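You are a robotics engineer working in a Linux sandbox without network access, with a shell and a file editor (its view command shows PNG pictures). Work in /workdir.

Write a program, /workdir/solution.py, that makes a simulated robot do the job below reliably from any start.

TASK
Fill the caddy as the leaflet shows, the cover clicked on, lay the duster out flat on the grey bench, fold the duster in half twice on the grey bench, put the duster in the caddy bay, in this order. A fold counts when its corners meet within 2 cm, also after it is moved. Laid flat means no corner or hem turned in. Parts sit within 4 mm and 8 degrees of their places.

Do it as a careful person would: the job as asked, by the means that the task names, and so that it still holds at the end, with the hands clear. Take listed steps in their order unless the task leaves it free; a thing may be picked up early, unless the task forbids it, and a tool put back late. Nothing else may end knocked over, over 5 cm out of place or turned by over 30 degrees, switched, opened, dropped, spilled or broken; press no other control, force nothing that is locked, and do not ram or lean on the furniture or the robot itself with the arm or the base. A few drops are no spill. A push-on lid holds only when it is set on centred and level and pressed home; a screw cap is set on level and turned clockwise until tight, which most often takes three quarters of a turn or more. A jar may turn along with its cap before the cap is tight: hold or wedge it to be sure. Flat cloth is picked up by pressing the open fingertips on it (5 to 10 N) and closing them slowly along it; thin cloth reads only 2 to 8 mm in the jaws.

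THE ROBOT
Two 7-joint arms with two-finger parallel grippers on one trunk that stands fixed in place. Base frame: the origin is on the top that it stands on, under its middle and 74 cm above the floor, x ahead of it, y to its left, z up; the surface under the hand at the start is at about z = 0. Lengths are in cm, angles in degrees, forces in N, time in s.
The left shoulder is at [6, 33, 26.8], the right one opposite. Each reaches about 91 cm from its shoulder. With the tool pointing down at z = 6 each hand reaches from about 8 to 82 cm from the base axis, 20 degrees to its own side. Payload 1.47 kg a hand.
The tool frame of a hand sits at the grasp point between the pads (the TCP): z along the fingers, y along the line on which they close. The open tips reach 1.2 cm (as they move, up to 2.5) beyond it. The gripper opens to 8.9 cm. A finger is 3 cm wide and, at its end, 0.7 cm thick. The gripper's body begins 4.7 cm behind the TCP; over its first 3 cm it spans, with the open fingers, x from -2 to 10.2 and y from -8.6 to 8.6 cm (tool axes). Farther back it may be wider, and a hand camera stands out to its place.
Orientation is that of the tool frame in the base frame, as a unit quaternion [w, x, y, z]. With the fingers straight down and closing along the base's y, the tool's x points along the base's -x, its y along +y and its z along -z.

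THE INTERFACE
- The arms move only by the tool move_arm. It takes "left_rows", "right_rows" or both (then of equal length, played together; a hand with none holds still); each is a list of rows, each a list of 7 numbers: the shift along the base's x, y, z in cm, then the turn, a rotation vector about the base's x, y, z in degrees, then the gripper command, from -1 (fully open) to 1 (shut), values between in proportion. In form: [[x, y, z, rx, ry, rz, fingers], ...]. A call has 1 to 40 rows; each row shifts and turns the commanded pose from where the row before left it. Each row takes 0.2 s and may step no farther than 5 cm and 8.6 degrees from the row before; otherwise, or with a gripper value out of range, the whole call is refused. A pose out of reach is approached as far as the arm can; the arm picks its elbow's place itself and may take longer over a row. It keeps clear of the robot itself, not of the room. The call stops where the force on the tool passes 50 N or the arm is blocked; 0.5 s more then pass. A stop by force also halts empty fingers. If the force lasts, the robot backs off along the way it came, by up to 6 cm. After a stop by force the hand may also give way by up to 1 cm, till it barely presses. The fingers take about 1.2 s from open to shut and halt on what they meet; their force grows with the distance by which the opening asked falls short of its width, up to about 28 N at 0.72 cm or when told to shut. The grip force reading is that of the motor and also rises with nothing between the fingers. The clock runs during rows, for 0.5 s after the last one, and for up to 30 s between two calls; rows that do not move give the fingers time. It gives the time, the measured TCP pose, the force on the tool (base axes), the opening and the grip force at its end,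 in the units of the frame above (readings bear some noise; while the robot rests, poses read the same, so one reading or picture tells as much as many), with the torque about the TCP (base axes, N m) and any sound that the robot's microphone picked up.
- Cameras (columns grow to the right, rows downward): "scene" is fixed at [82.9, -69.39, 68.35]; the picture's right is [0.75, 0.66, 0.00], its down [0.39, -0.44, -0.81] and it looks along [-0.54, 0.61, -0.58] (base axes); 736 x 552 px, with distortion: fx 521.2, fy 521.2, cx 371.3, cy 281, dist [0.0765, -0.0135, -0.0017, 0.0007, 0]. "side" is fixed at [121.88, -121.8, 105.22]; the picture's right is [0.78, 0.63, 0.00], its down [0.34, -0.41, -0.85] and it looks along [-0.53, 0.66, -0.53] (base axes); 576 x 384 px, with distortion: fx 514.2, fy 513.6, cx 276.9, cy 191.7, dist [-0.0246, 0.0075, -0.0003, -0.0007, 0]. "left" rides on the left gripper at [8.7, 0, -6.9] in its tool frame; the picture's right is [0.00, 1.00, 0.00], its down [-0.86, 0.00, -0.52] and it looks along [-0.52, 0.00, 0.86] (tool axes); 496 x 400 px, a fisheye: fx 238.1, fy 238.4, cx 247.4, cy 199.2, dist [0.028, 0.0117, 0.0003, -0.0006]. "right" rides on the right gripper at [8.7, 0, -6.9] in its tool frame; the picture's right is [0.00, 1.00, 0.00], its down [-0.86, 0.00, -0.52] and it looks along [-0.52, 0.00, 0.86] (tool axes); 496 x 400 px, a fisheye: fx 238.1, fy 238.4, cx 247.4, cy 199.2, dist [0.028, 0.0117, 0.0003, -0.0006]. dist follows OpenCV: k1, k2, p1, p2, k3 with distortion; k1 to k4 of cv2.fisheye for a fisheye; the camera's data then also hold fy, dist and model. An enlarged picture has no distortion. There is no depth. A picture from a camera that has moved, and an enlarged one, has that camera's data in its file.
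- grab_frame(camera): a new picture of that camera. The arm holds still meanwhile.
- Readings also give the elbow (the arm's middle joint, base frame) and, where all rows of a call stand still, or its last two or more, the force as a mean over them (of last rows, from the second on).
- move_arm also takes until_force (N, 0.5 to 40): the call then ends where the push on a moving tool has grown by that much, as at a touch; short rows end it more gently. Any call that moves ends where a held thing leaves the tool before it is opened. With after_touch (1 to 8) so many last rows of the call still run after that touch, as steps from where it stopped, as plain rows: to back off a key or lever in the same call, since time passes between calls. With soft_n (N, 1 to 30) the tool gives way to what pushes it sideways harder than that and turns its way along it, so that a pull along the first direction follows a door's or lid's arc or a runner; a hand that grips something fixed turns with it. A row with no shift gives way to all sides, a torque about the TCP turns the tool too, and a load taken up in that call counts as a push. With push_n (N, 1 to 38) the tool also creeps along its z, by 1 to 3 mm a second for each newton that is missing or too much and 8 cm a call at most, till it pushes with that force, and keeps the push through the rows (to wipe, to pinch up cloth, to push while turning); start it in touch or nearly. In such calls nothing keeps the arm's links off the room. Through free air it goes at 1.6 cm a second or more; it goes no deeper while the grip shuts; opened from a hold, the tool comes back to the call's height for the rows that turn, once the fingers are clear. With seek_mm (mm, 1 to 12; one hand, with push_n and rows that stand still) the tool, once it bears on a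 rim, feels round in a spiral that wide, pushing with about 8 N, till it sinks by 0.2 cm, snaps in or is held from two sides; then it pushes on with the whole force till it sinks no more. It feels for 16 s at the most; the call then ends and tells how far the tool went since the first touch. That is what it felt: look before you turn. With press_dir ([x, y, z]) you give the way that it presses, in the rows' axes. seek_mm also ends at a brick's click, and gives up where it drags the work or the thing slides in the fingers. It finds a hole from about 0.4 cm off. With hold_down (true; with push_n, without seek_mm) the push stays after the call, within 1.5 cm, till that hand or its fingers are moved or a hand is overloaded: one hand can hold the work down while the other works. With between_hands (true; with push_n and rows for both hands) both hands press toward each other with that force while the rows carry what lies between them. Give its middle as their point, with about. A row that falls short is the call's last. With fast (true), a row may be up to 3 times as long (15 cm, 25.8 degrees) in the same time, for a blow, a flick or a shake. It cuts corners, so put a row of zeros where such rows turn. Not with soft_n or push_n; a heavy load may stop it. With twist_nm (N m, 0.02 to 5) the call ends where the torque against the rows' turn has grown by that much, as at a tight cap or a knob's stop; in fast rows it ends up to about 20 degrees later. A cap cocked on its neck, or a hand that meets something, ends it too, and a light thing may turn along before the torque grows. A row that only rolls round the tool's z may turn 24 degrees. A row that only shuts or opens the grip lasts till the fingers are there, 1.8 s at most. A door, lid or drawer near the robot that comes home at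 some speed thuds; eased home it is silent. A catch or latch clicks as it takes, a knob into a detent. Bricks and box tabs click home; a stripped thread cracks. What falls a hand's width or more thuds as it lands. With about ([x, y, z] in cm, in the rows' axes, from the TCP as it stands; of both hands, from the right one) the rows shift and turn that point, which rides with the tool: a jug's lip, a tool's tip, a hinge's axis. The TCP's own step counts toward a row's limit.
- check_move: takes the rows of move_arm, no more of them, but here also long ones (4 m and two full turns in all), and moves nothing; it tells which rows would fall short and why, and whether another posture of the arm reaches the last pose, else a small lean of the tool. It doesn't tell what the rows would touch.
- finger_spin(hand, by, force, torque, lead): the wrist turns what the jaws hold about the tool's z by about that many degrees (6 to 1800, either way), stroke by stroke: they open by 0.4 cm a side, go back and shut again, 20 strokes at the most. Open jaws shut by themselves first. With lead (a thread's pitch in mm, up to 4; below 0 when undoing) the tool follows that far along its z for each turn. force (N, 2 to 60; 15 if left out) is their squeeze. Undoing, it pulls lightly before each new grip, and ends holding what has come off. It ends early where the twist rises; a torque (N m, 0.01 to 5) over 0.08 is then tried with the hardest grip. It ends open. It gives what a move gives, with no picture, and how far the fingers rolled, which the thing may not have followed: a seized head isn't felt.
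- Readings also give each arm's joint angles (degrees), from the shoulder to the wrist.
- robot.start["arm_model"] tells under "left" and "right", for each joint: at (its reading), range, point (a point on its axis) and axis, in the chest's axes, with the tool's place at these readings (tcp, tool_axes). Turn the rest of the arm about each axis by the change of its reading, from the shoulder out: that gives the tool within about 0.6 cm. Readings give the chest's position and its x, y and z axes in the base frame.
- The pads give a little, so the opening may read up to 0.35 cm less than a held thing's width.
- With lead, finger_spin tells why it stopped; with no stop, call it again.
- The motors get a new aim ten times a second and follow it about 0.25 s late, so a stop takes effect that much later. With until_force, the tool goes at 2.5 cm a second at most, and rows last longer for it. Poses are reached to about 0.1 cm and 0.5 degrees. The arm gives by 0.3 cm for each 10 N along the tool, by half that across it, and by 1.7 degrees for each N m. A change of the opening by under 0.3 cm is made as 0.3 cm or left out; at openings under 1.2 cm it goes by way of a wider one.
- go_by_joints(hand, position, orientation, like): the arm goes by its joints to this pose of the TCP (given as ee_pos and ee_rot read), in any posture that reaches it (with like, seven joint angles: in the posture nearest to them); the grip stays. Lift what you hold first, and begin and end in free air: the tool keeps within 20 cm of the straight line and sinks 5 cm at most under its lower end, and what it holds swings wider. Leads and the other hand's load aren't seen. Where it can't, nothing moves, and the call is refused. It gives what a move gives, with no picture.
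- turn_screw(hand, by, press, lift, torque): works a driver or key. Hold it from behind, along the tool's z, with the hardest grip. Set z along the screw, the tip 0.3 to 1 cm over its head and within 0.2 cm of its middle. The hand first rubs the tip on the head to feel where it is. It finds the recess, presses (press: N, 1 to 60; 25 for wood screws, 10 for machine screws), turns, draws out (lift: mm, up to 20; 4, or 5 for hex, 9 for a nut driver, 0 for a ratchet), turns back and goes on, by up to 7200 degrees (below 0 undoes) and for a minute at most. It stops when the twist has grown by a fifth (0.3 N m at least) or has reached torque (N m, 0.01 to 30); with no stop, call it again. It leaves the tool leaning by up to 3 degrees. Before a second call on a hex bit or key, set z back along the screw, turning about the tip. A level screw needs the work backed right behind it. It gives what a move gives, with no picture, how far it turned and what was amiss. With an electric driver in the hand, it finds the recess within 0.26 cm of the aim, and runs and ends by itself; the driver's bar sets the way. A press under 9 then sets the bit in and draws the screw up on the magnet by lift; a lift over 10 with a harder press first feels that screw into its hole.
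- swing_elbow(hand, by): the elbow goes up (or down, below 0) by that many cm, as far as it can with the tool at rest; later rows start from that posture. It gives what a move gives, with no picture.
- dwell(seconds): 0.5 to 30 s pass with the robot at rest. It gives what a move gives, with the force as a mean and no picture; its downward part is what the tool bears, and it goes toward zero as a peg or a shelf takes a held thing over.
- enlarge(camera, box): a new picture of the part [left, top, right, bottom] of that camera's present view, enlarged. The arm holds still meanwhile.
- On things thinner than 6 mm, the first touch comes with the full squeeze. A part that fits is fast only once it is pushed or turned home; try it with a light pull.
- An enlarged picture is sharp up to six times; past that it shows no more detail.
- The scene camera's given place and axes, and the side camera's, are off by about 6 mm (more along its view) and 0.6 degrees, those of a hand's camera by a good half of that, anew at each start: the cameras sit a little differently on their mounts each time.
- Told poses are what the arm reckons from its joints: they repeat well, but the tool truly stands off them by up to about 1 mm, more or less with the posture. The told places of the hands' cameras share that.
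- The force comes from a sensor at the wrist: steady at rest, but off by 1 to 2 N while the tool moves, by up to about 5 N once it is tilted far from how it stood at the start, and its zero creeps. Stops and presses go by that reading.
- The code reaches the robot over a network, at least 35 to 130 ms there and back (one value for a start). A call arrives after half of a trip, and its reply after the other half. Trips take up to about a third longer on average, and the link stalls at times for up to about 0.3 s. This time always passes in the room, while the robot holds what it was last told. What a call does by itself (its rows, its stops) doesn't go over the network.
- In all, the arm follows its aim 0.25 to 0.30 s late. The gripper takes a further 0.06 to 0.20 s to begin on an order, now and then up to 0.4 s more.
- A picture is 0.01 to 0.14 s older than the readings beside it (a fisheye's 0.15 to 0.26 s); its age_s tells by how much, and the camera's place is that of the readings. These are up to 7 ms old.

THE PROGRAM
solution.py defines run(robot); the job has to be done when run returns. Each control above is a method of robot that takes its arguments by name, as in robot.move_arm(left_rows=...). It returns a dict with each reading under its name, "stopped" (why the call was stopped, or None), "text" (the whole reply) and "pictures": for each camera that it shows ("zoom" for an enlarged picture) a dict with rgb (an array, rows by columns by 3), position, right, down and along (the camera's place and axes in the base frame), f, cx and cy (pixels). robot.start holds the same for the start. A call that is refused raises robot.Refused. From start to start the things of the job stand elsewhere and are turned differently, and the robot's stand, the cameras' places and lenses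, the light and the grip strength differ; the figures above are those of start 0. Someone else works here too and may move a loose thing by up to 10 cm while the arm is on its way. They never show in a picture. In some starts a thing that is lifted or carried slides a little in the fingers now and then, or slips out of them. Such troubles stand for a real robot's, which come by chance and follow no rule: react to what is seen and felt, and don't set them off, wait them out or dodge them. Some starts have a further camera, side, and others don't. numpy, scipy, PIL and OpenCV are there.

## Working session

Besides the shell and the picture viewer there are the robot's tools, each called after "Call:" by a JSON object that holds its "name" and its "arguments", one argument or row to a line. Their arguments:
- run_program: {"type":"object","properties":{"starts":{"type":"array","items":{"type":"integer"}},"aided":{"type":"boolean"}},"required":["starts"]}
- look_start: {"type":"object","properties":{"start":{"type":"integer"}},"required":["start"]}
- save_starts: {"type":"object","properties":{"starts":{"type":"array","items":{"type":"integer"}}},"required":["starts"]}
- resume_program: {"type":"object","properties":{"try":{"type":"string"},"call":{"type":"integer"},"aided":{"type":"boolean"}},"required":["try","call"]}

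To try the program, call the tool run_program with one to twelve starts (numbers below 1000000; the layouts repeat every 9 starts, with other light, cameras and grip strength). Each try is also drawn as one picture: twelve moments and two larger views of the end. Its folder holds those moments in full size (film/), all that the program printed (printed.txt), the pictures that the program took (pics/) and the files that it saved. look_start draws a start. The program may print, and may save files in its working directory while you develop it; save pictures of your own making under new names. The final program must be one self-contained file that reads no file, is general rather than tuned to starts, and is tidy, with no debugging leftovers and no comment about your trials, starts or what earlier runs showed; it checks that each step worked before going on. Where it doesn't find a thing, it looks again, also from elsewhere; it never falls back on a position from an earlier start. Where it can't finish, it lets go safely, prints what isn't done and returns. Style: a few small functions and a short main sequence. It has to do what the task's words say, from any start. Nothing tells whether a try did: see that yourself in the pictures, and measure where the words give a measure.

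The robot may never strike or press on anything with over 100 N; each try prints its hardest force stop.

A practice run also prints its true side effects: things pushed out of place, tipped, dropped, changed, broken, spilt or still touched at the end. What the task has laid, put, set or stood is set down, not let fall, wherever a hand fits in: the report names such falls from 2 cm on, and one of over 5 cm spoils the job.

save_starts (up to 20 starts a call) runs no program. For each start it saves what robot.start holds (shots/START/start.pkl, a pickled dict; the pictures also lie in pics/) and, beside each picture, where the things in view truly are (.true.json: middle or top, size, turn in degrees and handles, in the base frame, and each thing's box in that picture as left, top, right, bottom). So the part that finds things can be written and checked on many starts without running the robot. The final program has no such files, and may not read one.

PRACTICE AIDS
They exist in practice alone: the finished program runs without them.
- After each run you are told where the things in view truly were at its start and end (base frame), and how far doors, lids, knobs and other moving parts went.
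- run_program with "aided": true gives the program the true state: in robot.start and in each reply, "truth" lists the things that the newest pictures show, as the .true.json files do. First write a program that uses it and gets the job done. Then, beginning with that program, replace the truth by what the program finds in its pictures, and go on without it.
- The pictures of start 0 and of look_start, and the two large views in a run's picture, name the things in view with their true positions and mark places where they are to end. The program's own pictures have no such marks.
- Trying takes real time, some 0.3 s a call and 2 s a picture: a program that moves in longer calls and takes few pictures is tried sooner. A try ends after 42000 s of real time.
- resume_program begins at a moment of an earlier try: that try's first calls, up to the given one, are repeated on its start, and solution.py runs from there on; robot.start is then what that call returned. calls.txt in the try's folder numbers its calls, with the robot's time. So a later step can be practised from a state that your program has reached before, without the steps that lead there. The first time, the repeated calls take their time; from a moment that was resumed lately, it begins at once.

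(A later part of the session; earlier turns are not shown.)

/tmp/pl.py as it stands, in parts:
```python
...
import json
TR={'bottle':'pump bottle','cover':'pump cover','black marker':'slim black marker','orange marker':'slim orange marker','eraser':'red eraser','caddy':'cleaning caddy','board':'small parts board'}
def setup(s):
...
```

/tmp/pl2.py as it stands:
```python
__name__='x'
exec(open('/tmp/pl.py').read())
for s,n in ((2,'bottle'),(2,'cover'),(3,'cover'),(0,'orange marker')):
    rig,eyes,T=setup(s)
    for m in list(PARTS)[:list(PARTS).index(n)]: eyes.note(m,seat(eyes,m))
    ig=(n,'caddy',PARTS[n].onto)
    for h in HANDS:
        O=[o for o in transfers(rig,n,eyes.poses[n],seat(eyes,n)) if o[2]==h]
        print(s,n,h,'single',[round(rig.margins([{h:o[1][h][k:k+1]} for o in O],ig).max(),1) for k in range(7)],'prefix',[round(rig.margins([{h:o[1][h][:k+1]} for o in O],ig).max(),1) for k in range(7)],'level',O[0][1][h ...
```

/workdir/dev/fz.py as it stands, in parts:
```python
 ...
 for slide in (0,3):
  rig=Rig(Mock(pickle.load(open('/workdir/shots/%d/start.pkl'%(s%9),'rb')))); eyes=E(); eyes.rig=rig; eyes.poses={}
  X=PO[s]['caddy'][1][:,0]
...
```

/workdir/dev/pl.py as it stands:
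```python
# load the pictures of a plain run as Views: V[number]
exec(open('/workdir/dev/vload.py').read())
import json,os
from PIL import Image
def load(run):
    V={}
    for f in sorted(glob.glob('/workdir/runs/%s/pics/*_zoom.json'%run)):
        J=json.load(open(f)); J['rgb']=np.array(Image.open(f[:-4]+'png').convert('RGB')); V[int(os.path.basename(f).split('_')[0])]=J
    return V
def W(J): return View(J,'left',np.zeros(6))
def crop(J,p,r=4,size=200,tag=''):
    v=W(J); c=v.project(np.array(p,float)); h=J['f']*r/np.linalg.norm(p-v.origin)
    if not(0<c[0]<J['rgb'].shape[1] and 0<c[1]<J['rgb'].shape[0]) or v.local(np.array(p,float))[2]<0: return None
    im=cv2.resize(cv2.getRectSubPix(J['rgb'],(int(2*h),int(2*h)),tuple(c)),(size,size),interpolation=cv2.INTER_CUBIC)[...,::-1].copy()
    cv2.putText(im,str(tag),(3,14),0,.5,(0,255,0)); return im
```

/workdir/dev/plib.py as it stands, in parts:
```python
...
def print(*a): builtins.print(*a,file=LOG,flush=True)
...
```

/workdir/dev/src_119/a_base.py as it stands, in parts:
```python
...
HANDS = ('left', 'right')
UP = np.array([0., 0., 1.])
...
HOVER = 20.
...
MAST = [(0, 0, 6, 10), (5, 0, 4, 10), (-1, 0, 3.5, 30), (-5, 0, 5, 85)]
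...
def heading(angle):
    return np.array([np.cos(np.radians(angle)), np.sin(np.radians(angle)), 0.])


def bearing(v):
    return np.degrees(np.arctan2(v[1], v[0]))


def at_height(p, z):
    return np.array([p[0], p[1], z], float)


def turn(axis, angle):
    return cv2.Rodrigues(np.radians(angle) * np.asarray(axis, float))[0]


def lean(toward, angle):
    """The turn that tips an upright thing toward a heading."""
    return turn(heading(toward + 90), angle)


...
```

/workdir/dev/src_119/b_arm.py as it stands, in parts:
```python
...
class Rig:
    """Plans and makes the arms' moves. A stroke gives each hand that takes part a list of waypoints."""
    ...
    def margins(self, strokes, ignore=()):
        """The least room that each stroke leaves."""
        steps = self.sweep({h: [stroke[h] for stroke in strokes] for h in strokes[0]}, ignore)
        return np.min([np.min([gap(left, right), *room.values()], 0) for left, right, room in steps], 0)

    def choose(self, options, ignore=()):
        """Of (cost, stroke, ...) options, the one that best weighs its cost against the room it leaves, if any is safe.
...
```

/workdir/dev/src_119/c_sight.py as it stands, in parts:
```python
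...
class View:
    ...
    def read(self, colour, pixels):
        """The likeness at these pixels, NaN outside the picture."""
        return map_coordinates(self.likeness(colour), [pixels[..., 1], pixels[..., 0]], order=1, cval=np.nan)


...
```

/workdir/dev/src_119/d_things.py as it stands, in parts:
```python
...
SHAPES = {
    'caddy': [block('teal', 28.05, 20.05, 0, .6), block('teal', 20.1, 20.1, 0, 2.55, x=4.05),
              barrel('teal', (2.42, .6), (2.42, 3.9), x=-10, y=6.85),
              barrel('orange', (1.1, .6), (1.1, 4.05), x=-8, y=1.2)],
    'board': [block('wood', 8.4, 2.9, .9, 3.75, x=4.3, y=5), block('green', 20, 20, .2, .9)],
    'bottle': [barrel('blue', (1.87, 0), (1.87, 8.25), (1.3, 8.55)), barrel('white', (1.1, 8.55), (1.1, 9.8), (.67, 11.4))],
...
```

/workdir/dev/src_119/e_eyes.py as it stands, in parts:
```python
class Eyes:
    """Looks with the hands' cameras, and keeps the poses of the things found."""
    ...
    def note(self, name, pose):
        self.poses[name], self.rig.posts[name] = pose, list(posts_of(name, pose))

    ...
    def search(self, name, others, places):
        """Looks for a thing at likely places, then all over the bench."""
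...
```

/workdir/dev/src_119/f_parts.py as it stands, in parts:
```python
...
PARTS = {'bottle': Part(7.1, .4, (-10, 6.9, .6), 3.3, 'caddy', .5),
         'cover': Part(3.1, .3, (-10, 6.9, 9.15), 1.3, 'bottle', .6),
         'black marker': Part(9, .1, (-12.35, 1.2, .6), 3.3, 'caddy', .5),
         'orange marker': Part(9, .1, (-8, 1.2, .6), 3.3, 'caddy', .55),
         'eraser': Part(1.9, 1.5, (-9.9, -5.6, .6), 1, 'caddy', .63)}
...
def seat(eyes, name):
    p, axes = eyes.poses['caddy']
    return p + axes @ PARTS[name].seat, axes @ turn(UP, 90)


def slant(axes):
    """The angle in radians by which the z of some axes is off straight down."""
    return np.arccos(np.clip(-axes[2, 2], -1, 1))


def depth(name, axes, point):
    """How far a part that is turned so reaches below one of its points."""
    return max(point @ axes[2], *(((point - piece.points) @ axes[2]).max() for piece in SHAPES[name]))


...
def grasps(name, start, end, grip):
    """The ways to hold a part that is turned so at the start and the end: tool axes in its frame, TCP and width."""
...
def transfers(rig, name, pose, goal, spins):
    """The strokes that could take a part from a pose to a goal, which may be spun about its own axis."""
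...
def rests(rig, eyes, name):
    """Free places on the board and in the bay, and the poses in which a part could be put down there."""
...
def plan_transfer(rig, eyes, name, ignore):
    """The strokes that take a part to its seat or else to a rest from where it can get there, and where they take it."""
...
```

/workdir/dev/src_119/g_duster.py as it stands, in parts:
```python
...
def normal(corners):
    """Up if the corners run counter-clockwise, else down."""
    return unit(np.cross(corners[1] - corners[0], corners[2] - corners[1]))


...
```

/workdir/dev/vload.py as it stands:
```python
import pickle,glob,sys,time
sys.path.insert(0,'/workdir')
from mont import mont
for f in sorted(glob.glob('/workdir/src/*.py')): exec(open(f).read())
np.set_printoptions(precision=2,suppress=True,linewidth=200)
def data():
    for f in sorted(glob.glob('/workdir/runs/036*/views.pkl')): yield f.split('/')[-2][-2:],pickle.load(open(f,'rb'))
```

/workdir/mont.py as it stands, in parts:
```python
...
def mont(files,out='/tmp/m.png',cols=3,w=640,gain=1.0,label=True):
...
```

View /workdir/runs/119_start302/film.png

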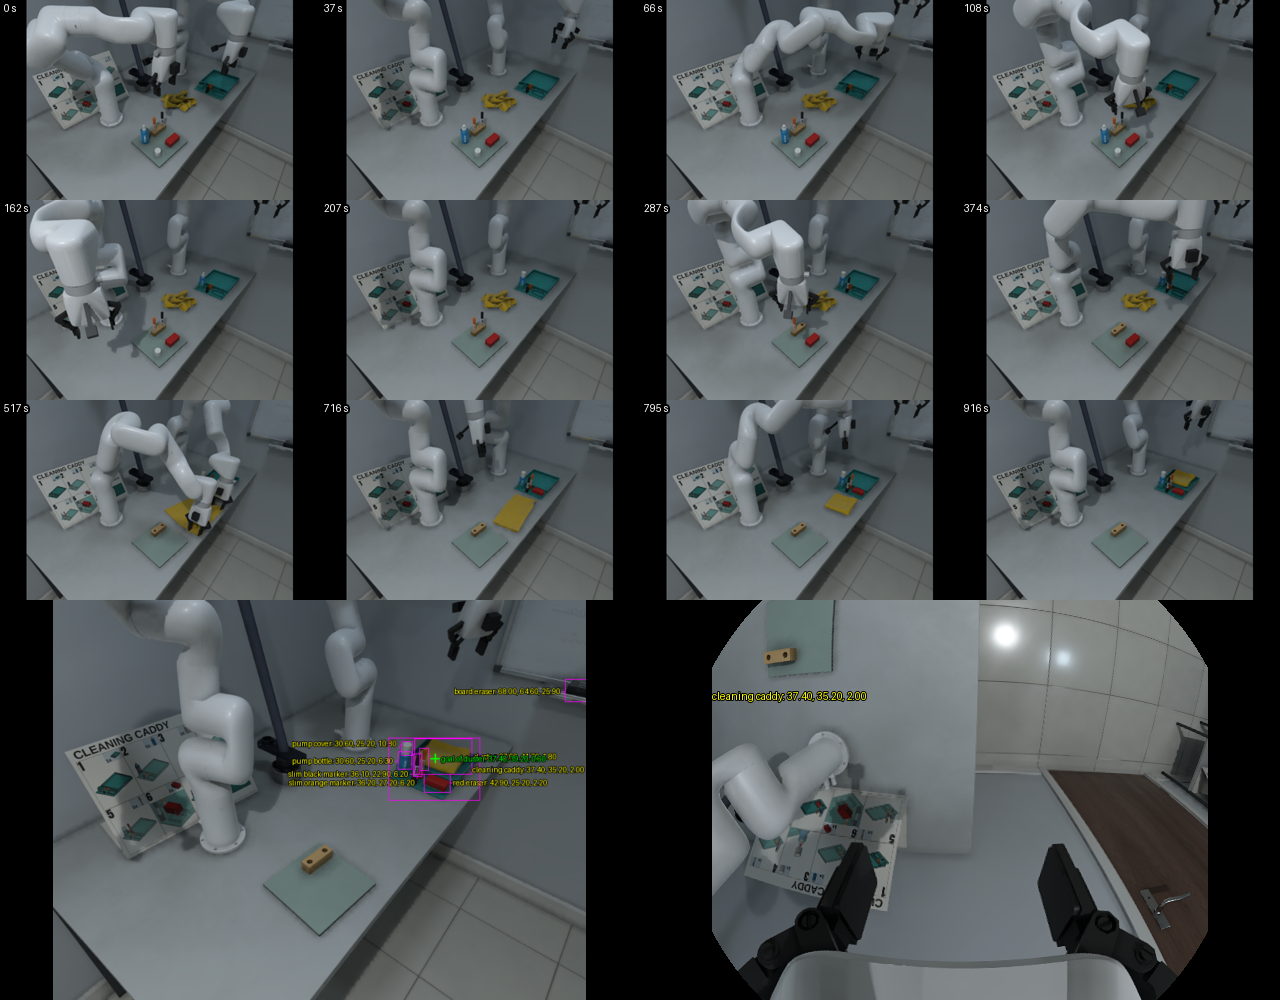

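```bash
cd /workdir && tail -42 runs/119_start293/calls.txt | cut -c1-150 | head -16; python3 - <<'EOF'
exec(open('/workdir/dev/pl.py').read())
V=load('119_start293'); print(list(V))
ims=[crop(V[k],(41.4,-31,2.8),14,320,k) for k in list(V)[12:]]
mont([i for i in ims if i is not None][:8],4)
EOF
cat mont.py
```

```text
165 399.1 s go_by_joints
166 399.1 s enlarge
167 405.3 s go_by_joints
168 407.0 s go_by_joints
169 409.4 s go_by_joints
170 409.5 s enlarge
171 410.7 s go_by_joints
172 415.2 s go_by_joints
173 415.3 s enlarge
174 422.6 s go_by_joints
175 425.1 s go_by_joints
176 427.4 s go_by_joints
177 427.5 s enlarge
178 431.8 s go_by_joints
179 431.9 s enlarge
180 437.7 s go_by_joints
[26, 28, 31, 38, 41, 43, 47, 54, 56, 62, 67, 69, 84, 90, 93, 98, 102, 108, 111, 114, 118, 120, 124, 127, 131, 133, 136, 140, 144, 148, 152, 155, 159, 161, 164, 167, 170, 175, 178, 180, 185, 190, 193, 196, 200, 202, 206, 210, 214, 216, 220, 222, 225, 231, 235, 238, 242, 246]
import sys,cv2,numpy as np
def mont(files,out='/tmp/m.png',cols=3,w=640,gain=1.0,label=True):
    ims=[]
    for f in files:
        im=cv2.imread(f) if isinstance(f,str) else f
        s=w/max(im.shape[:2]); im=cv2.resize(im,None,fx=s,fy=s,interpolation=cv2.INTER_AREA if s<1 else cv2.INTER_CUBIC)
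        im=np.clip(im*float(gain),0,255).astype(np.uint8)
        if label and isinstance(f,str): cv2.putText(im,f.split('/')[-1][:-4],(3,14),0,0.5,(0,255,0),1)
        ims.append(im)
    cols=min(cols,len(ims)); H=max(i.shape[0] for i in ims); W=max(i.shape[1] for i in ims)
    rows=(len(ims)+cols-1)//cols
    M=np.zeros((rows*H,cols*W,3),np.uint8)
    for k,im in enumerate(ims): M[k//cols*H:k//cols*H+im.shape[0],k%cols*W:k%cols*W+im.shape[1]]=im
    cv2.imwrite(out,M)
if __name__=='__main__':
    import argparse
    p=argparse.ArgumentParser(); p.add_argument('f',nargs='+'); p.add_argument('-c',type=int,default=3); p.add_argument('-w',type=int,default=500); p.add_argument('-g',type=float,default=1.4); p.add_argument('-o',default='/tmp/m.png')
    a=p.parse_args(); mont(a.f,a.o,a.c,a.w,a.g)Traceback (most recent call last):
  File "<stdin>", line 4, in <module>
  File "/workdir/mont.py", line 14, in mont
    cv2.imwrite(out,M)
    ~~~~~~~~~~~^^^^^^^
cv2.error: OpenCV(4.12.0) :-1: error: (-5:Bad argument) in function 'imwrite'
> Overload resolution failed:
>  - Expected 'filename' to be a str or path-like object
>  - Expected 'filename' to be a str or path-like object
```

View /tmp/m.png

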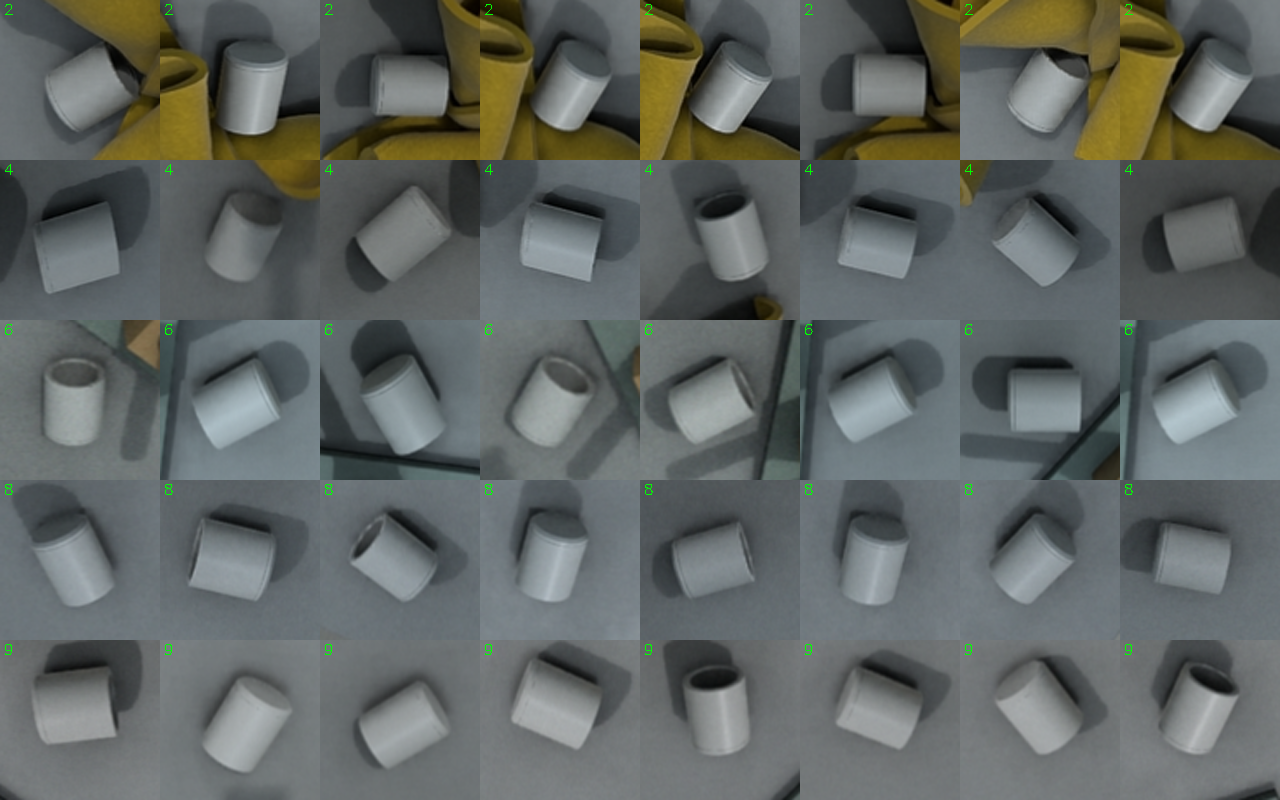

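```bash
cd /workdir && python3 - <<'EOF'
exec(open('/workdir/dev/pl.py').read())
V=load('119_start293')
ims=[crop(V[k],(41.4,-31,2.8),14,320,k) for k in list(V)[12:]]
mont([i for i in ims if i is not None][:4],cols=4,w=320,gain=1.3)
EOF
sed -n 48,70p runs/119_start293/calls.txt | cut -c1-200
```

```text
48 97.2 s enlarge
49 104.8 s go_by_joints
50 107.0 s go_by_joints
51 108.5 s move_arm
52 108.6 s enlarge
53 110.0 s move_arm
54 110.1 s enlarge
55 113.3 s move_arm
56 115.3 s move_arm
57 116.4 s move_arm
58 117.8 s move_arm
59 125.9 s move_arm
60 127.4 s move_arm
61 129.3 s move_arm
62 130.4 s go_by_joints
63 133.0 s go_by_joints
64 135.5 s go_by_joints
65 137.2 s move_arm
66 137.3 s enlarge
67 139.2 s go_by_joints
68 141.8 s go_by_joints
69 143.5 s go_by_joints
70 146.6 s go_by_joints
```

View /tmp/m.png

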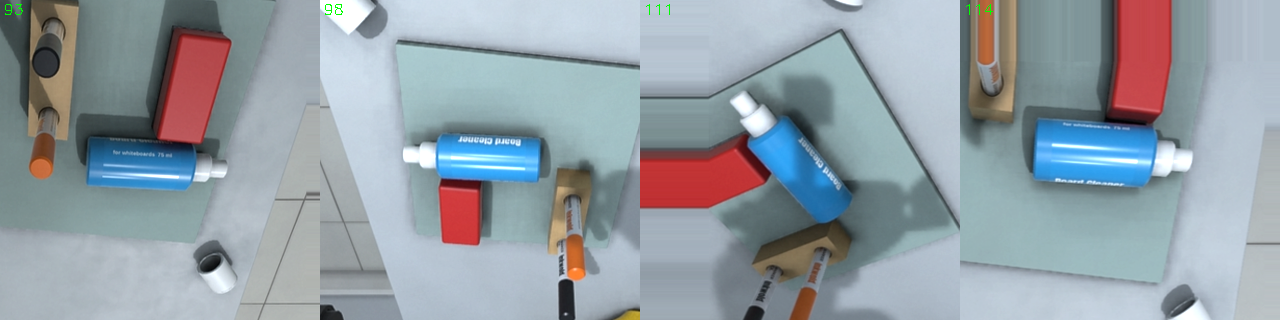

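```bash
cd /workdir && python3 - <<'EOF'
import glob,re,collections
n=0;C=collections.Counter()
for k in ('056','057','058','059','060','061','062','063','069','092','099','100','114','116','119'):
    for d in sorted(glob.glob('runs/%s_*'%k)):
        n+=1
        L=[l.strip() for l in open(d+'/printed.txt') if re.search('bottle|cover|marker|eraser',l)]
        if any('slipped' in l or 'Not done' in l or 'not in its seat' in l or 'not go in' in l for l in L):
            s=' | '.join(re.sub(r'Setback \((placing )?(the )?|the |\)','',l).replace('it slipped out of fingers','SLIP').replace('no safe way to take','noway') for l in L)
            print(d[5:],s[:260])
print(n)
EOF
```

```text
057_start117 cover: cover has moved | eraser: SLIP | eraser: eraser is not in fingers | eraser: eraser is not in fingers | eraser: SLIP | eraser: eraser is not in its seat | eraser: noway eraser | eraser: noway eraser
057_start119 bottle: SLIP | bottle: noway bottle | bottle: noway bottle | bottle: noway bottle | bottle: noway bottle | bottle: noway bottle | bottle: noway bottle | bottle: noway bottle | Not done: placing bottle
058_start134 bottle: SLIP
059_start141 bottle: SLIP | orange marker: SLIP | orange marker: SLIP | orange marker: orange marker is not in its seat | orange marker: orange marker has moved | orange marker: orange marker has moved | orange marker: orange marker has moved | orange marker: orange marker
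059_start146 eraser: SLIP | eraser: eraser needs another grip | eraser: eraser is not in fingers | eraser: SLIP
059_start150 bottle: SLIP
060_start156 cover: cover has moved | eraser: eraser does not go in | eraser: eraser is not in its seat
060_start160 cover: cover has moved | eraser: SLIP
063_start191 eraser: SLIP
069_start203 bottle: SLIP | eraser: SLIP
069_start212 eraser: SLIP | eraser: eraser has moved | eraser: eraser has moved | eraser: eraser has moved | eraser: eraser has moved | eraser: eraser has moved | eraser: eraser has moved | eraser: eraser needs another grip | eraser: eraser is not in fingers
092_start215 eraser: SLIP
092_start218 bottle: SLIP | bottle: noway bottle | bottle: SLIP | eraser: eraser does not go in
092_start221 eraser: SLIP
099_start231 eraser: eraser is not in fingers | eraser: eraser does not go in
100_start253 eraser: SLIP
100_start254 cover: cover is not in fingers | eraser: SLIP | eraser: eraser is not in fingers | eraser: eraser is not in fingers | eraser: SLIP | eraser: eraser needs another grip
114_start265 bottle: SLIP | orange marker: orange marker has moved
114_start266 bottle: SLIP
114_start271 bottle: SLIP
116_start278 eraser: SLIP
116_start284 bottle: SLIP | cover: SLIP | cover: cover is not in fingers | cover: cover is not in fingers | cover: cover is not in fingers | cover: noway cover | cover: cover is not in fingers | cover: cover is not in fingers | cover: cover is not in fingers | cover: cover
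116_start285 bottle: SLIP
116_start290 bottle: SLIP
119_start293 bottle: SLIP | bottle: noway bottle | bottle: noway bottle | bottle: noway bottle | bottle: noway bottle | bottle: noway bottle | bottle: noway bottle | bottle: noway bottle | bottle: noway bottle | bottle: noway bottle | bottle: noway bottle | bottle: noway b
119_start300 cover: cover is not in fingers | cover: noway cover | eraser: SLIP | eraser: eraser has moved | eraser: eraser needs another grip
119_start303 orange marker: noway orange marker | orange marker: noway orange marker | eraser: SLIP | eraser: eraser is not in its seat | eraser: eraser needs another grip
180
```

```bash
cd /workdir; ls shots | tr '\n' ' '; ls dev | tr '\n' ' '; grep -l "plan_transfer" dev/*.py; diff -r src dev/src_119 && echo same
```

```text
0 1 10 11 12 13 14 15 16 17 2 3 4 5 6 7 8 9 c3.py cov.py cov2.py cspy.py cu.py cv.py dry10.py dry11.py dry9.py e1.py e10.py e11.py e12.py e13.py e14.py e15.py e16.py e17.py e18.py e19.py e2.py e20.py e21.py e3.py e4.py e5.py e6.py e7.py e8.py e9.py er.py ev.py ev2.py ev3.py ev4.py ev5.py ev6.py ev7.py ev8.py ev9.py f1v.py f2p.py f_parts_v1.py.txt fe.py fz.py h9.py h_fold_v1.py.txt kin.py lg.py lg2.py lg3.py lg4.py lib0.py lw.py mock.py nu.py p1.py p2.py p3.py p4.py p5.py p6.py pl.py pl2.py plib.py poses.pkl pv.py pw.py pw2.py s1.py s10.py s11.py s12.py s13.py s14.py s15.py s16.py s17.py s18.py s19.py s2.py s20.py s21.py s22.py s23.py s24.py s25.py s3.py s5.py s6.py s7.py s8.py s9.py seev.py seq.sh sh.sh sim.py sn.sh solution_116.py solution_119.py spw.py spy.py src_055 src_056 src_058 src_059 src_069 src_091 src_099 src_114 src_119 sub.py sv.py undef.py vis0.py vload.py dev/pl2.py
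dev/s24.py
dev/s25.py
dev/solution_116.py
dev/solution_119.py
same
```

```bash
cd /workdir && cat dev/pl2.py; cat dev/s23.py | head -40
```

```text
__name__='x'
exec(open('/workdir/dev/pl.py').read())
def show(rig,eyes,n):
    t0=time.time(); ig=(n,'caddy',PARTS[n].onto)
    try:
        o,rest=plan_transfer(rig,eyes,n,ig); c,st,h=rig.choose(o,ig); P=st[h]; T=lambda k:np.degrees(np.arccos(-P[k][1][2,2]-1e-9))
        return f"{n[:3]} {h[0]} z{P[4][0][2]:.0f} t{T(2):.0f}/{T(6):.0f} w{P[3][2]} r{rig.margins([st],ig)[0]:.1f}{' RELAY' if rest else ''} {time.time()-t0:.0f}s |"
    except Setback: return n[:3]+' NONE %.0fs|'%(time.time()-t0)

# ---- resume after a stack pinch that is judged too thin
_R='/workdir/runs/114_start268/'
resume_from(_R+'views.pkl')
def make_room(rig,eyes):
    E=pickle.load(open(_R+'events.pkl','rb'))
    j=max(i for i,e in enumerate(E) if e['kind']=='pinch' and e['layers']==4)
    eyes.hems=[e['r'] for e in E[:j] if e['kind']=='lay' and len(e['stroke'])==2][-1]; eyes.order=[e['order'] for e in E[:j] if 'order' in e][-1]
    eyes.duster=middle([e for e in E[:j] if e['kind']=='see'][-1]['outline'])
    rig.asked['left']=0
    rub(rig, {hand: [rig.pose(hand), path[2]] for hand, path in E[j]['stroke'].items()}, 7); rig.let_go()
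    return True
_td=tend_duster; _F=[1]
def tend_duster(rig,eyes,steps):
    if _F: _F.pop(); steps+=['folded']*2; rig.whim=1
    return _td(rig,eyes,steps)
```

```bash
cd /workdir && ls shots/5 shots/5/pics; python3 -c "
import json
for t in json.load(open('shots/5/pics/000_scene.true.json')): print(t)" 2>&1 | cut -c1-260 | head -14
```

```text
shots/5:
pics
start.pkl

shots/5/pics:
000_left.json
000_left.png
000_left.true.json
000_right.json
000_right.png
000_right.true.json
000_scene.json
000_scene.png
000_scene.true.json
000_side.json
000_side.png
000_side.true.json
time_s
things
```

```bash
cd /workdir && cat > dev/pl3.py <<'EOF'
# planner on tumbled parts: python3 dev/pl3.py NAME COUNT
exec(open('/workdir/dev/pl.py').read())
from multiprocessing import Pool
from types import SimpleNamespace as NS
TN={'bottle':'pump bottle','cover':'pump cover','black marker':'slim black marker','orange marker':'slim orange marker','eraser':'red eraser','caddy':'cleaning caddy','board':'small parts board'}
def world(s,name):
    rig=Rig(NS(start=pickle.load(open('/workdir/shots/%d/start.pkl'%s,'rb'))))
    eyes=Eyes.__new__(Eyes); eyes.rig=rig; eyes.poses={}
    T={t['name']:t for f in glob.glob('/workdir/shots/%d/pics/*.true.json'%s) for t in json.load(open(f))['things']}
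    for n,t in TN.items():
        t=T[t]; yaw=[v for k,v in t.items() if k in('yaw','turn')][0]
        eyes.note(n,(at_height(t['centre'],0 if n in('caddy','board') else 1.3 if 'marker' in n else .9),turn(UP,yaw)))
    for n in list(PARTS)[:list(PARTS).index(name)]: eyes.note(n,seat(eyes,n))
    return rig,eyes
def free(eyes,name,mid,axes):
    body=SHAPES[name][0]; b=eyes.poses['board']; on=np.abs((mid-b[0])@b[1])[:2].max()<10
    p=at_height(mid,.9*on)+depth(name,axes,body.middle)*UP-axes@body.middle
    pts=np.vstack([np.linspace(q.points,q.points[::-1],6).reshape(-1,3) for q in SHAPES[name]]+[np.linspace(q.points,np.roll(q.points,24 if len(q.points)>8 else 4,0),9).reshape(-1,3) for q in SHAPES[name]])@axes.T+p
    for n,(q,a) in eyes.poses.items():
        if n!=name:
            L=np.c_[(pts-q)@a,np.ones(len(pts))]
            if any(((L@pc.hull.equations.T).max(1)<-.01).any() for pc in SHAPES[n]): return None
    for x,y,r,*_ in MAST+[(6,33,7),(6,-33,7)]:
        if np.hypot(pts[:,0]-x,pts[:,1]-y).min()<r: return None
    return p,axes
def case(name,k):
    R=np.random.default_rng(k); rig,eyes=world(k%9,name); a,b=eyes.poses[name][0],seat(eyes,name)[0]
    while True:
        mid=a+(b-a)*R.choice([0,0,R.random(),R.random(),1])+R.normal(0,5,3); yaw=R.uniform(0,360)
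        tum={'eraser':[(0,0),(90,0),(-90,0),(180,0)],'cover':[(0,0),(0,90),(0,90),(0,90),(180,0)]}.get(name,[(0,90)]); tum=tum[R.integers(len(tum))]
        axes=turn(UP,yaw)@turn((*tum,0),1); pose=free(eyes,name,mid,axes)
        if pose and mid[0]>5: break
    way=heading(yaw+R.choice([90,-90]))
    for d in np.arange(0,R.uniform(0,12)*(name!='eraser' and tum==(0,90)),.2):
        q=free(eyes,name,mid+d*way,axes)
        if not q: break
        pose=q
    eyes.note(name,pose); return rig,eyes
def one(a):
    name,k=a; rig,eyes=case(name,k); t=time.time(); ig=(name,'caddy',PARTS[name].onto); r='NONE'
    for rig.whim in WH:
        try:
            o,rest=plan_transfer(rig,eyes,name,ig)[:2]; r=('relay' if rest else 'ok')+str(rig.whim); break
        except Setback: pass
    p,ax=eyes.poses[name]
    return k,r,p+ax@SHAPES[name][0].middle,bearing(ax[:,2]),ax[2,2],time.time()-t
WH=[1]
if __name__=='__main__':
    import collections
    for name in sys.argv[1].split(','):
        R=Pool(2).map(one,[(name,k) for k in range(int(sys.argv[2]))],1)
        print(name,collections.Counter(r[1] for r in R),'max time %.0f'%max(r[-1] for r in R))
        for r in R:
            if r[1]=='NONE': print('  ',r[0],'L%d'%(r[0]%9),r[2],'dir %.0f up %.0f'%r[3:5])
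EOF
export OMP_NUM_THREADS=1 OPENBLAS_NUM_THREADS=1; time python3 dev/pl3.py "bottle,eraser,cover,black marker" 72
```

```text
bottle Counter({'ok1': 39, 'NONE': 20, 'relay1': 13}) max time 4
   0 L0 [ 35.51 -41.06   2.77] dir -142 up 0
   2 L2 [ 11.56 -20.88   2.77] dir 67 up 0
   4 L4 [22.01 29.42  1.87] dir -141 up 0
   8 L8 [ 26.57 -36.93   1.87] dir 158 up 0
   9 L0 [ 36.78 -30.78   2.77] dir -50 up 0
   10 L1 [ 32.15 -31.41   2.77] dir 94 up 0
   14 L5 [ 15.08 -35.35   1.87] dir -86 up 0
   15 L6 [ 27.89 -31.16   2.77] dir -101 up 0
   22 L4 [ 27.17 -31.85   2.77] dir 172 up 0
   25 L7 [ 21.05 -30.31   1.87] dir -3 up 0
   26 L8 [ 28.23 -17.54   2.77] dir -34 up 0
   27 L0 [ 31.26 -42.46   2.77] dir 162 up 0
   29 L2 [  8.06 -14.02   2.77] dir 142 up 0
   30 L3 [  6.78 -13.59   2.77] dir 118 up 0
   32 L5 [ 27.87 -37.95   2.77] dir -144 up 0
   34 L7 [ 31.44 -31.77   2.77] dir -145 up 0
   36 L0 [ 29.53 -39.26   2.77] dir 99 up 0
   38 L2 [  2.5  -18.61   2.77] dir -59 up 0
   54 L0 [ 33.33 -40.75   2.77] dir -133 up 0
   61 L7 [ 26.22 -18.05   1.87] dir -1 up 0
eraser Counter({'ok1': 41, 'relay1': 31}) max time 9
cover Counter({'ok1': 48, 'NONE': 15, 'relay1': 9}) max time 18
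   3 L3 [  8.36 -23.66   2.58] dir 82 up -1
   4 L4 [34.   16.79  1.68] dir -161 up -1
   6 L6 [ 49.69 -32.44   1.68] dir -23 up -1
   8 L8 [ 37.59 -36.07   1.45] dir 158 up 0
   9 L0 [ 35.5  -23.73   2.35] dir -61 up 0
   10 L1 [28.49 12.25  1.68] dir -179 up -1
   22 L4 [ 31.29 -43.48   1.45] dir 140 up 0
   28 L1 [ 43.07 -21.37   2.35] dir 106 up 0
   29 L2 [ 13.04 -23.74   2.35] dir 142 up 0
   30 L3 [ 10.14 -22.83   2.57] dir 0 up 1
   33 L6 [30.91 17.15  1.68] dir -178 up -1
   38 L2 [ 10.56 -25.     2.35] dir -59 up 0
   42 L6 [37.78  1.64  1.68] dir -176 up -1
   63 L0 [ 47.89 -27.24   1.67] dir 45 up -1
   69 L6 [ 30.69 -11.46   1.67] dir 106 up -1
black marker Counter({'ok1': 53, 'relay1': 10, 'NONE': 9}) max time 2
   0 L0 [ 16.47 -33.54   0.68] dir -51 up 0
   6 L6 [ 35.48 -20.2    1.58] dir -62 up 0
   9 L0 [ 25.02 -32.39   0.68] dir 2 up 0
   14 L5 [ 10.4  -23.92   0.68] dir -86 up 0
   15 L6 [ 30.77 -19.54   1.58] dir -101 up 0
   27 L0 [ 23.42 -27.14   0.68] dir -50 up 0
   35 L8 [32.38 29.65  0.68] dir 37 up 0
   63 L0 [ 35.53 -22.39   1.58] dir -133 up 0
   70 L7 [ 24.06 -21.54   1.58] dir 61 up 0
real	3m16.418s
user	6m17.103s
sys	0m3.151s
```

```bash
cd /workdir; cat > /tmp/d.py <<'EOF'
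__name__='x'
exec(open('/workdir/dev/pl3.py').read())
for name,ks in (('bottle',[0,2,4,8,9,10,14,15,22,25,26,27,29,30,32,34,36,38,54,61]),('black marker',[0,6,9,14,15,27,35,63,70]),('cover',[3,4,6,8,9,10,22,28,29,30,33,38,42,63,69])):
  for k in ks:
    rig,eyes=case(name,k); ig=(name,'caddy',PARTS[name].onto); p,axes=eyes.poses[name]
    if axes[2,2]<.9: axes = turn(UP, bearing(axes[:, 2])) @ lean(0, 180 - np.degrees(slant(axes)))
    rs=list(rests(rig,eyes,name))
    picks=[]
    for hold,tcp,w in grasps(name,axes,axes,SHAPES[name][0].middle):
        f=axes@hold; s=p+axes@tcp; back=f[:,2]/f[2,2]
        picks.append([(s+r*back,f,w+1.7) for r in (max(HOVER-s[2],9),5.5,0)])
    def best(ig): return max(rig.margins([{h:P} for P in picks],ig).max() for h in HANDS)
    b=best(ig); bl=[n for n in eyes.poses if b<0 and best((*ig,n))>0]
    n_to=sum(bool(list(transfers(rig,name,(p,axes),r,[0]))) for r in rs)
    to=[r for r in rs if rig.choose(transfers(rig,name,(p,axes),r,[0]),ig)]
    fr=[r for r in rs if rig.choose(transfers(rig,name,r,seat(eyes,name),range(0,360,30)),ig)]
    print(name,k,'pick %.1f'%b,bl,'free %.1f'%best(list(eyes.poses)),'rests',len(rs),'pass',n_to,'to',len(to),'from',len(fr),'direct pass',len(list(transfers(rig,name,(p,axes),seat(eyes,name),[0]))))
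EOF
export OMP_NUM_THREADS=1 OPENBLAS_NUM_THREADS=1; python3 /tmp/d.py
```

```text
bottle 0 pick 2.5 [] free 6.7 rests 16 pass 14 to 0 from 15 direct pass 12
bottle 2 pick -0.9 [] free 3.1 rests 16 pass 16 to 0 from 12 direct pass 12
bottle 4 pick 0.1 [] free 0.1 rests 16 pass 14 to 0 from 15 direct pass 24
bottle 8 pick 3.2 [] free 3.2 rests 16 pass 16 to 0 from 15 direct pass 12
bottle 9 pick -0.0 ['eraser'] free 7.6 rests 16 pass 14 to 0 from 15 direct pass 12
bottle 10 pick 2.8 [] free 4.1 rests 16 pass 14 to 0 from 15 direct pass 12
bottle 14 pick -2.2 [] free -2.2 rests 16 pass 14 to 0 from 15 direct pass 24
bottle 15 pick 2.0 [] free 4.7 rests 16 pass 15 to 0 from 15 direct pass 12
bottle 22 pick -0.9 [] free 3.4 rests 16 pass 15 to 0 from 15 direct pass 16
bottle 25 pick -0.9 ['orange marker'] free 3.7 rests 16 pass 14 to 0 from 15 direct pass 0
bottle 26 pick -1.7 [] free 5.5 rests 16 pass 15 to 0 from 15 direct pass 12
bottle 27 pick 5.9 [] free 6.3 rests 16 pass 16 to 0 from 15 direct pass 12
bottle 29 pick -1.7 [] free 0.5 rests 16 pass 14 to 0 from 12 direct pass 12
bottle 30 pick -0.6 [] free -0.6 rests 16 pass 16 to 0 from 12 direct pass 12
bottle 32 pick 3.0 [] free 3.0 rests 16 pass 15 to 0 from 15 direct pass 12
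bottle 34 pick -1.7 [] free 5.1 rests 16 pass 15 to 0 from 15 direct pass 12
bottle 36 pick 3.1 [] free 3.1 rests 16 pass 15 to 0 from 15 direct pass 12
bottle 38 pick -2.4 [] free -2.4 rests 16 pass 16 to 0 from 12 direct pass 12
bottle 54 pick 2.9 [] free 5.2 rests 16 pass 14 to 0 from 15 direct pass 12
bottle 61 pick -0.4 [] free 5.9 rests 16 pass 14 to 0 from 15 direct pass 0
black marker 0 pick 0.7 [] free 0.7 rests 8 pass 7 to 0 from 7 direct pass 12
black marker 6 pick -1.3 ['board'] free 5.9 rests 8 pass 8 to 0 from 7 direct pass 12
black marker 9 pick -2.2 ['orange marker'] free 3.7 rests 8 pass 7 to 0 from 7 direct pass 0
black marker 14 pick -1.5 [] free -1.5 rests 8 pass 7 to 0 from 7 direct pass 12
black marker 15 pick -0.6 ['board'] free 6.6 rests 8 pass 8 to 0 from 7 direct pass 12
black marker 27 pick -0.9 ['orange marker'] free 3.0 rests 8 pass 7 to 0 from 7 direct pass 12
black marker 35 pick 0.7 [] free 6.3 rests 8 pass 8 to 0 from 6 direct pass 12
black marker 63 pick -1.1 ['eraser'] free 8.3 rests 8 pass 7 to 0 from 7 direct pass 12
black marker 70 pick -0.3 ['board'] free 6.0 rests 8 pass 8 to 0 from 7 direct pass 12
cover 3 pick 0.1 [] free 0.6 rests 16 pass 7 to 0 from 12 direct pass 0
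cover 4 pick 9.0 [] free 9.0 rests 16 pass 8 to 0 from 15 direct pass 0
cover 6 pick 6.2 [] free 8.9 rests 16 pass 8 to 0 from 15 direct pass 0
cover 8 pick 8.1 [] free 8.1 rests 16 pass 16 to 0 from 15 direct pass 12
cover 9 pick -1.1 ['eraser'] free 6.1 rests 16 pass 16 to 0 from 15 direct pass 12
cover 10 pick 8.2 [] free 8.2 rests 16 pass 7 to 0 from 15 direct pass 0
cover 22 pick 6.4 [] free 6.4 rests 16 pass 14 to 0 from 15 direct pass 12
cover 28 pick -1.4 ['eraser'] free 8.0 rests 16 pass 16 to 0 from 15 direct pass 12
cover 29 pick -2.5 [] free -2.5 rests 16 pass 14 to 0 from 12 direct pass 12
cover 30 pick 1.1 [] free 1.7 rests 16 pass 16 to 0 from 12 direct pass 336
cover 33 pick 7.8 [] free 7.8 rests 16 pass 7 to 0 from 15 direct pass 0
cover 38 pick -2.7 [] free -2.7 rests 16 pass 16 to 0 from 12 direct pass 12
cover 42 pick 8.8 [] free 8.8 rests 16 pass 7 to 0 from 15 direct pass 0
cover 63 pick 4.5 [] free 9.2 rests 16 pass 7 to 0 from 15 direct pass 0
cover 69 pick 6.8 [] free 9.3 rests 16 pass 8 to 0 from 15 direct pass 0
```

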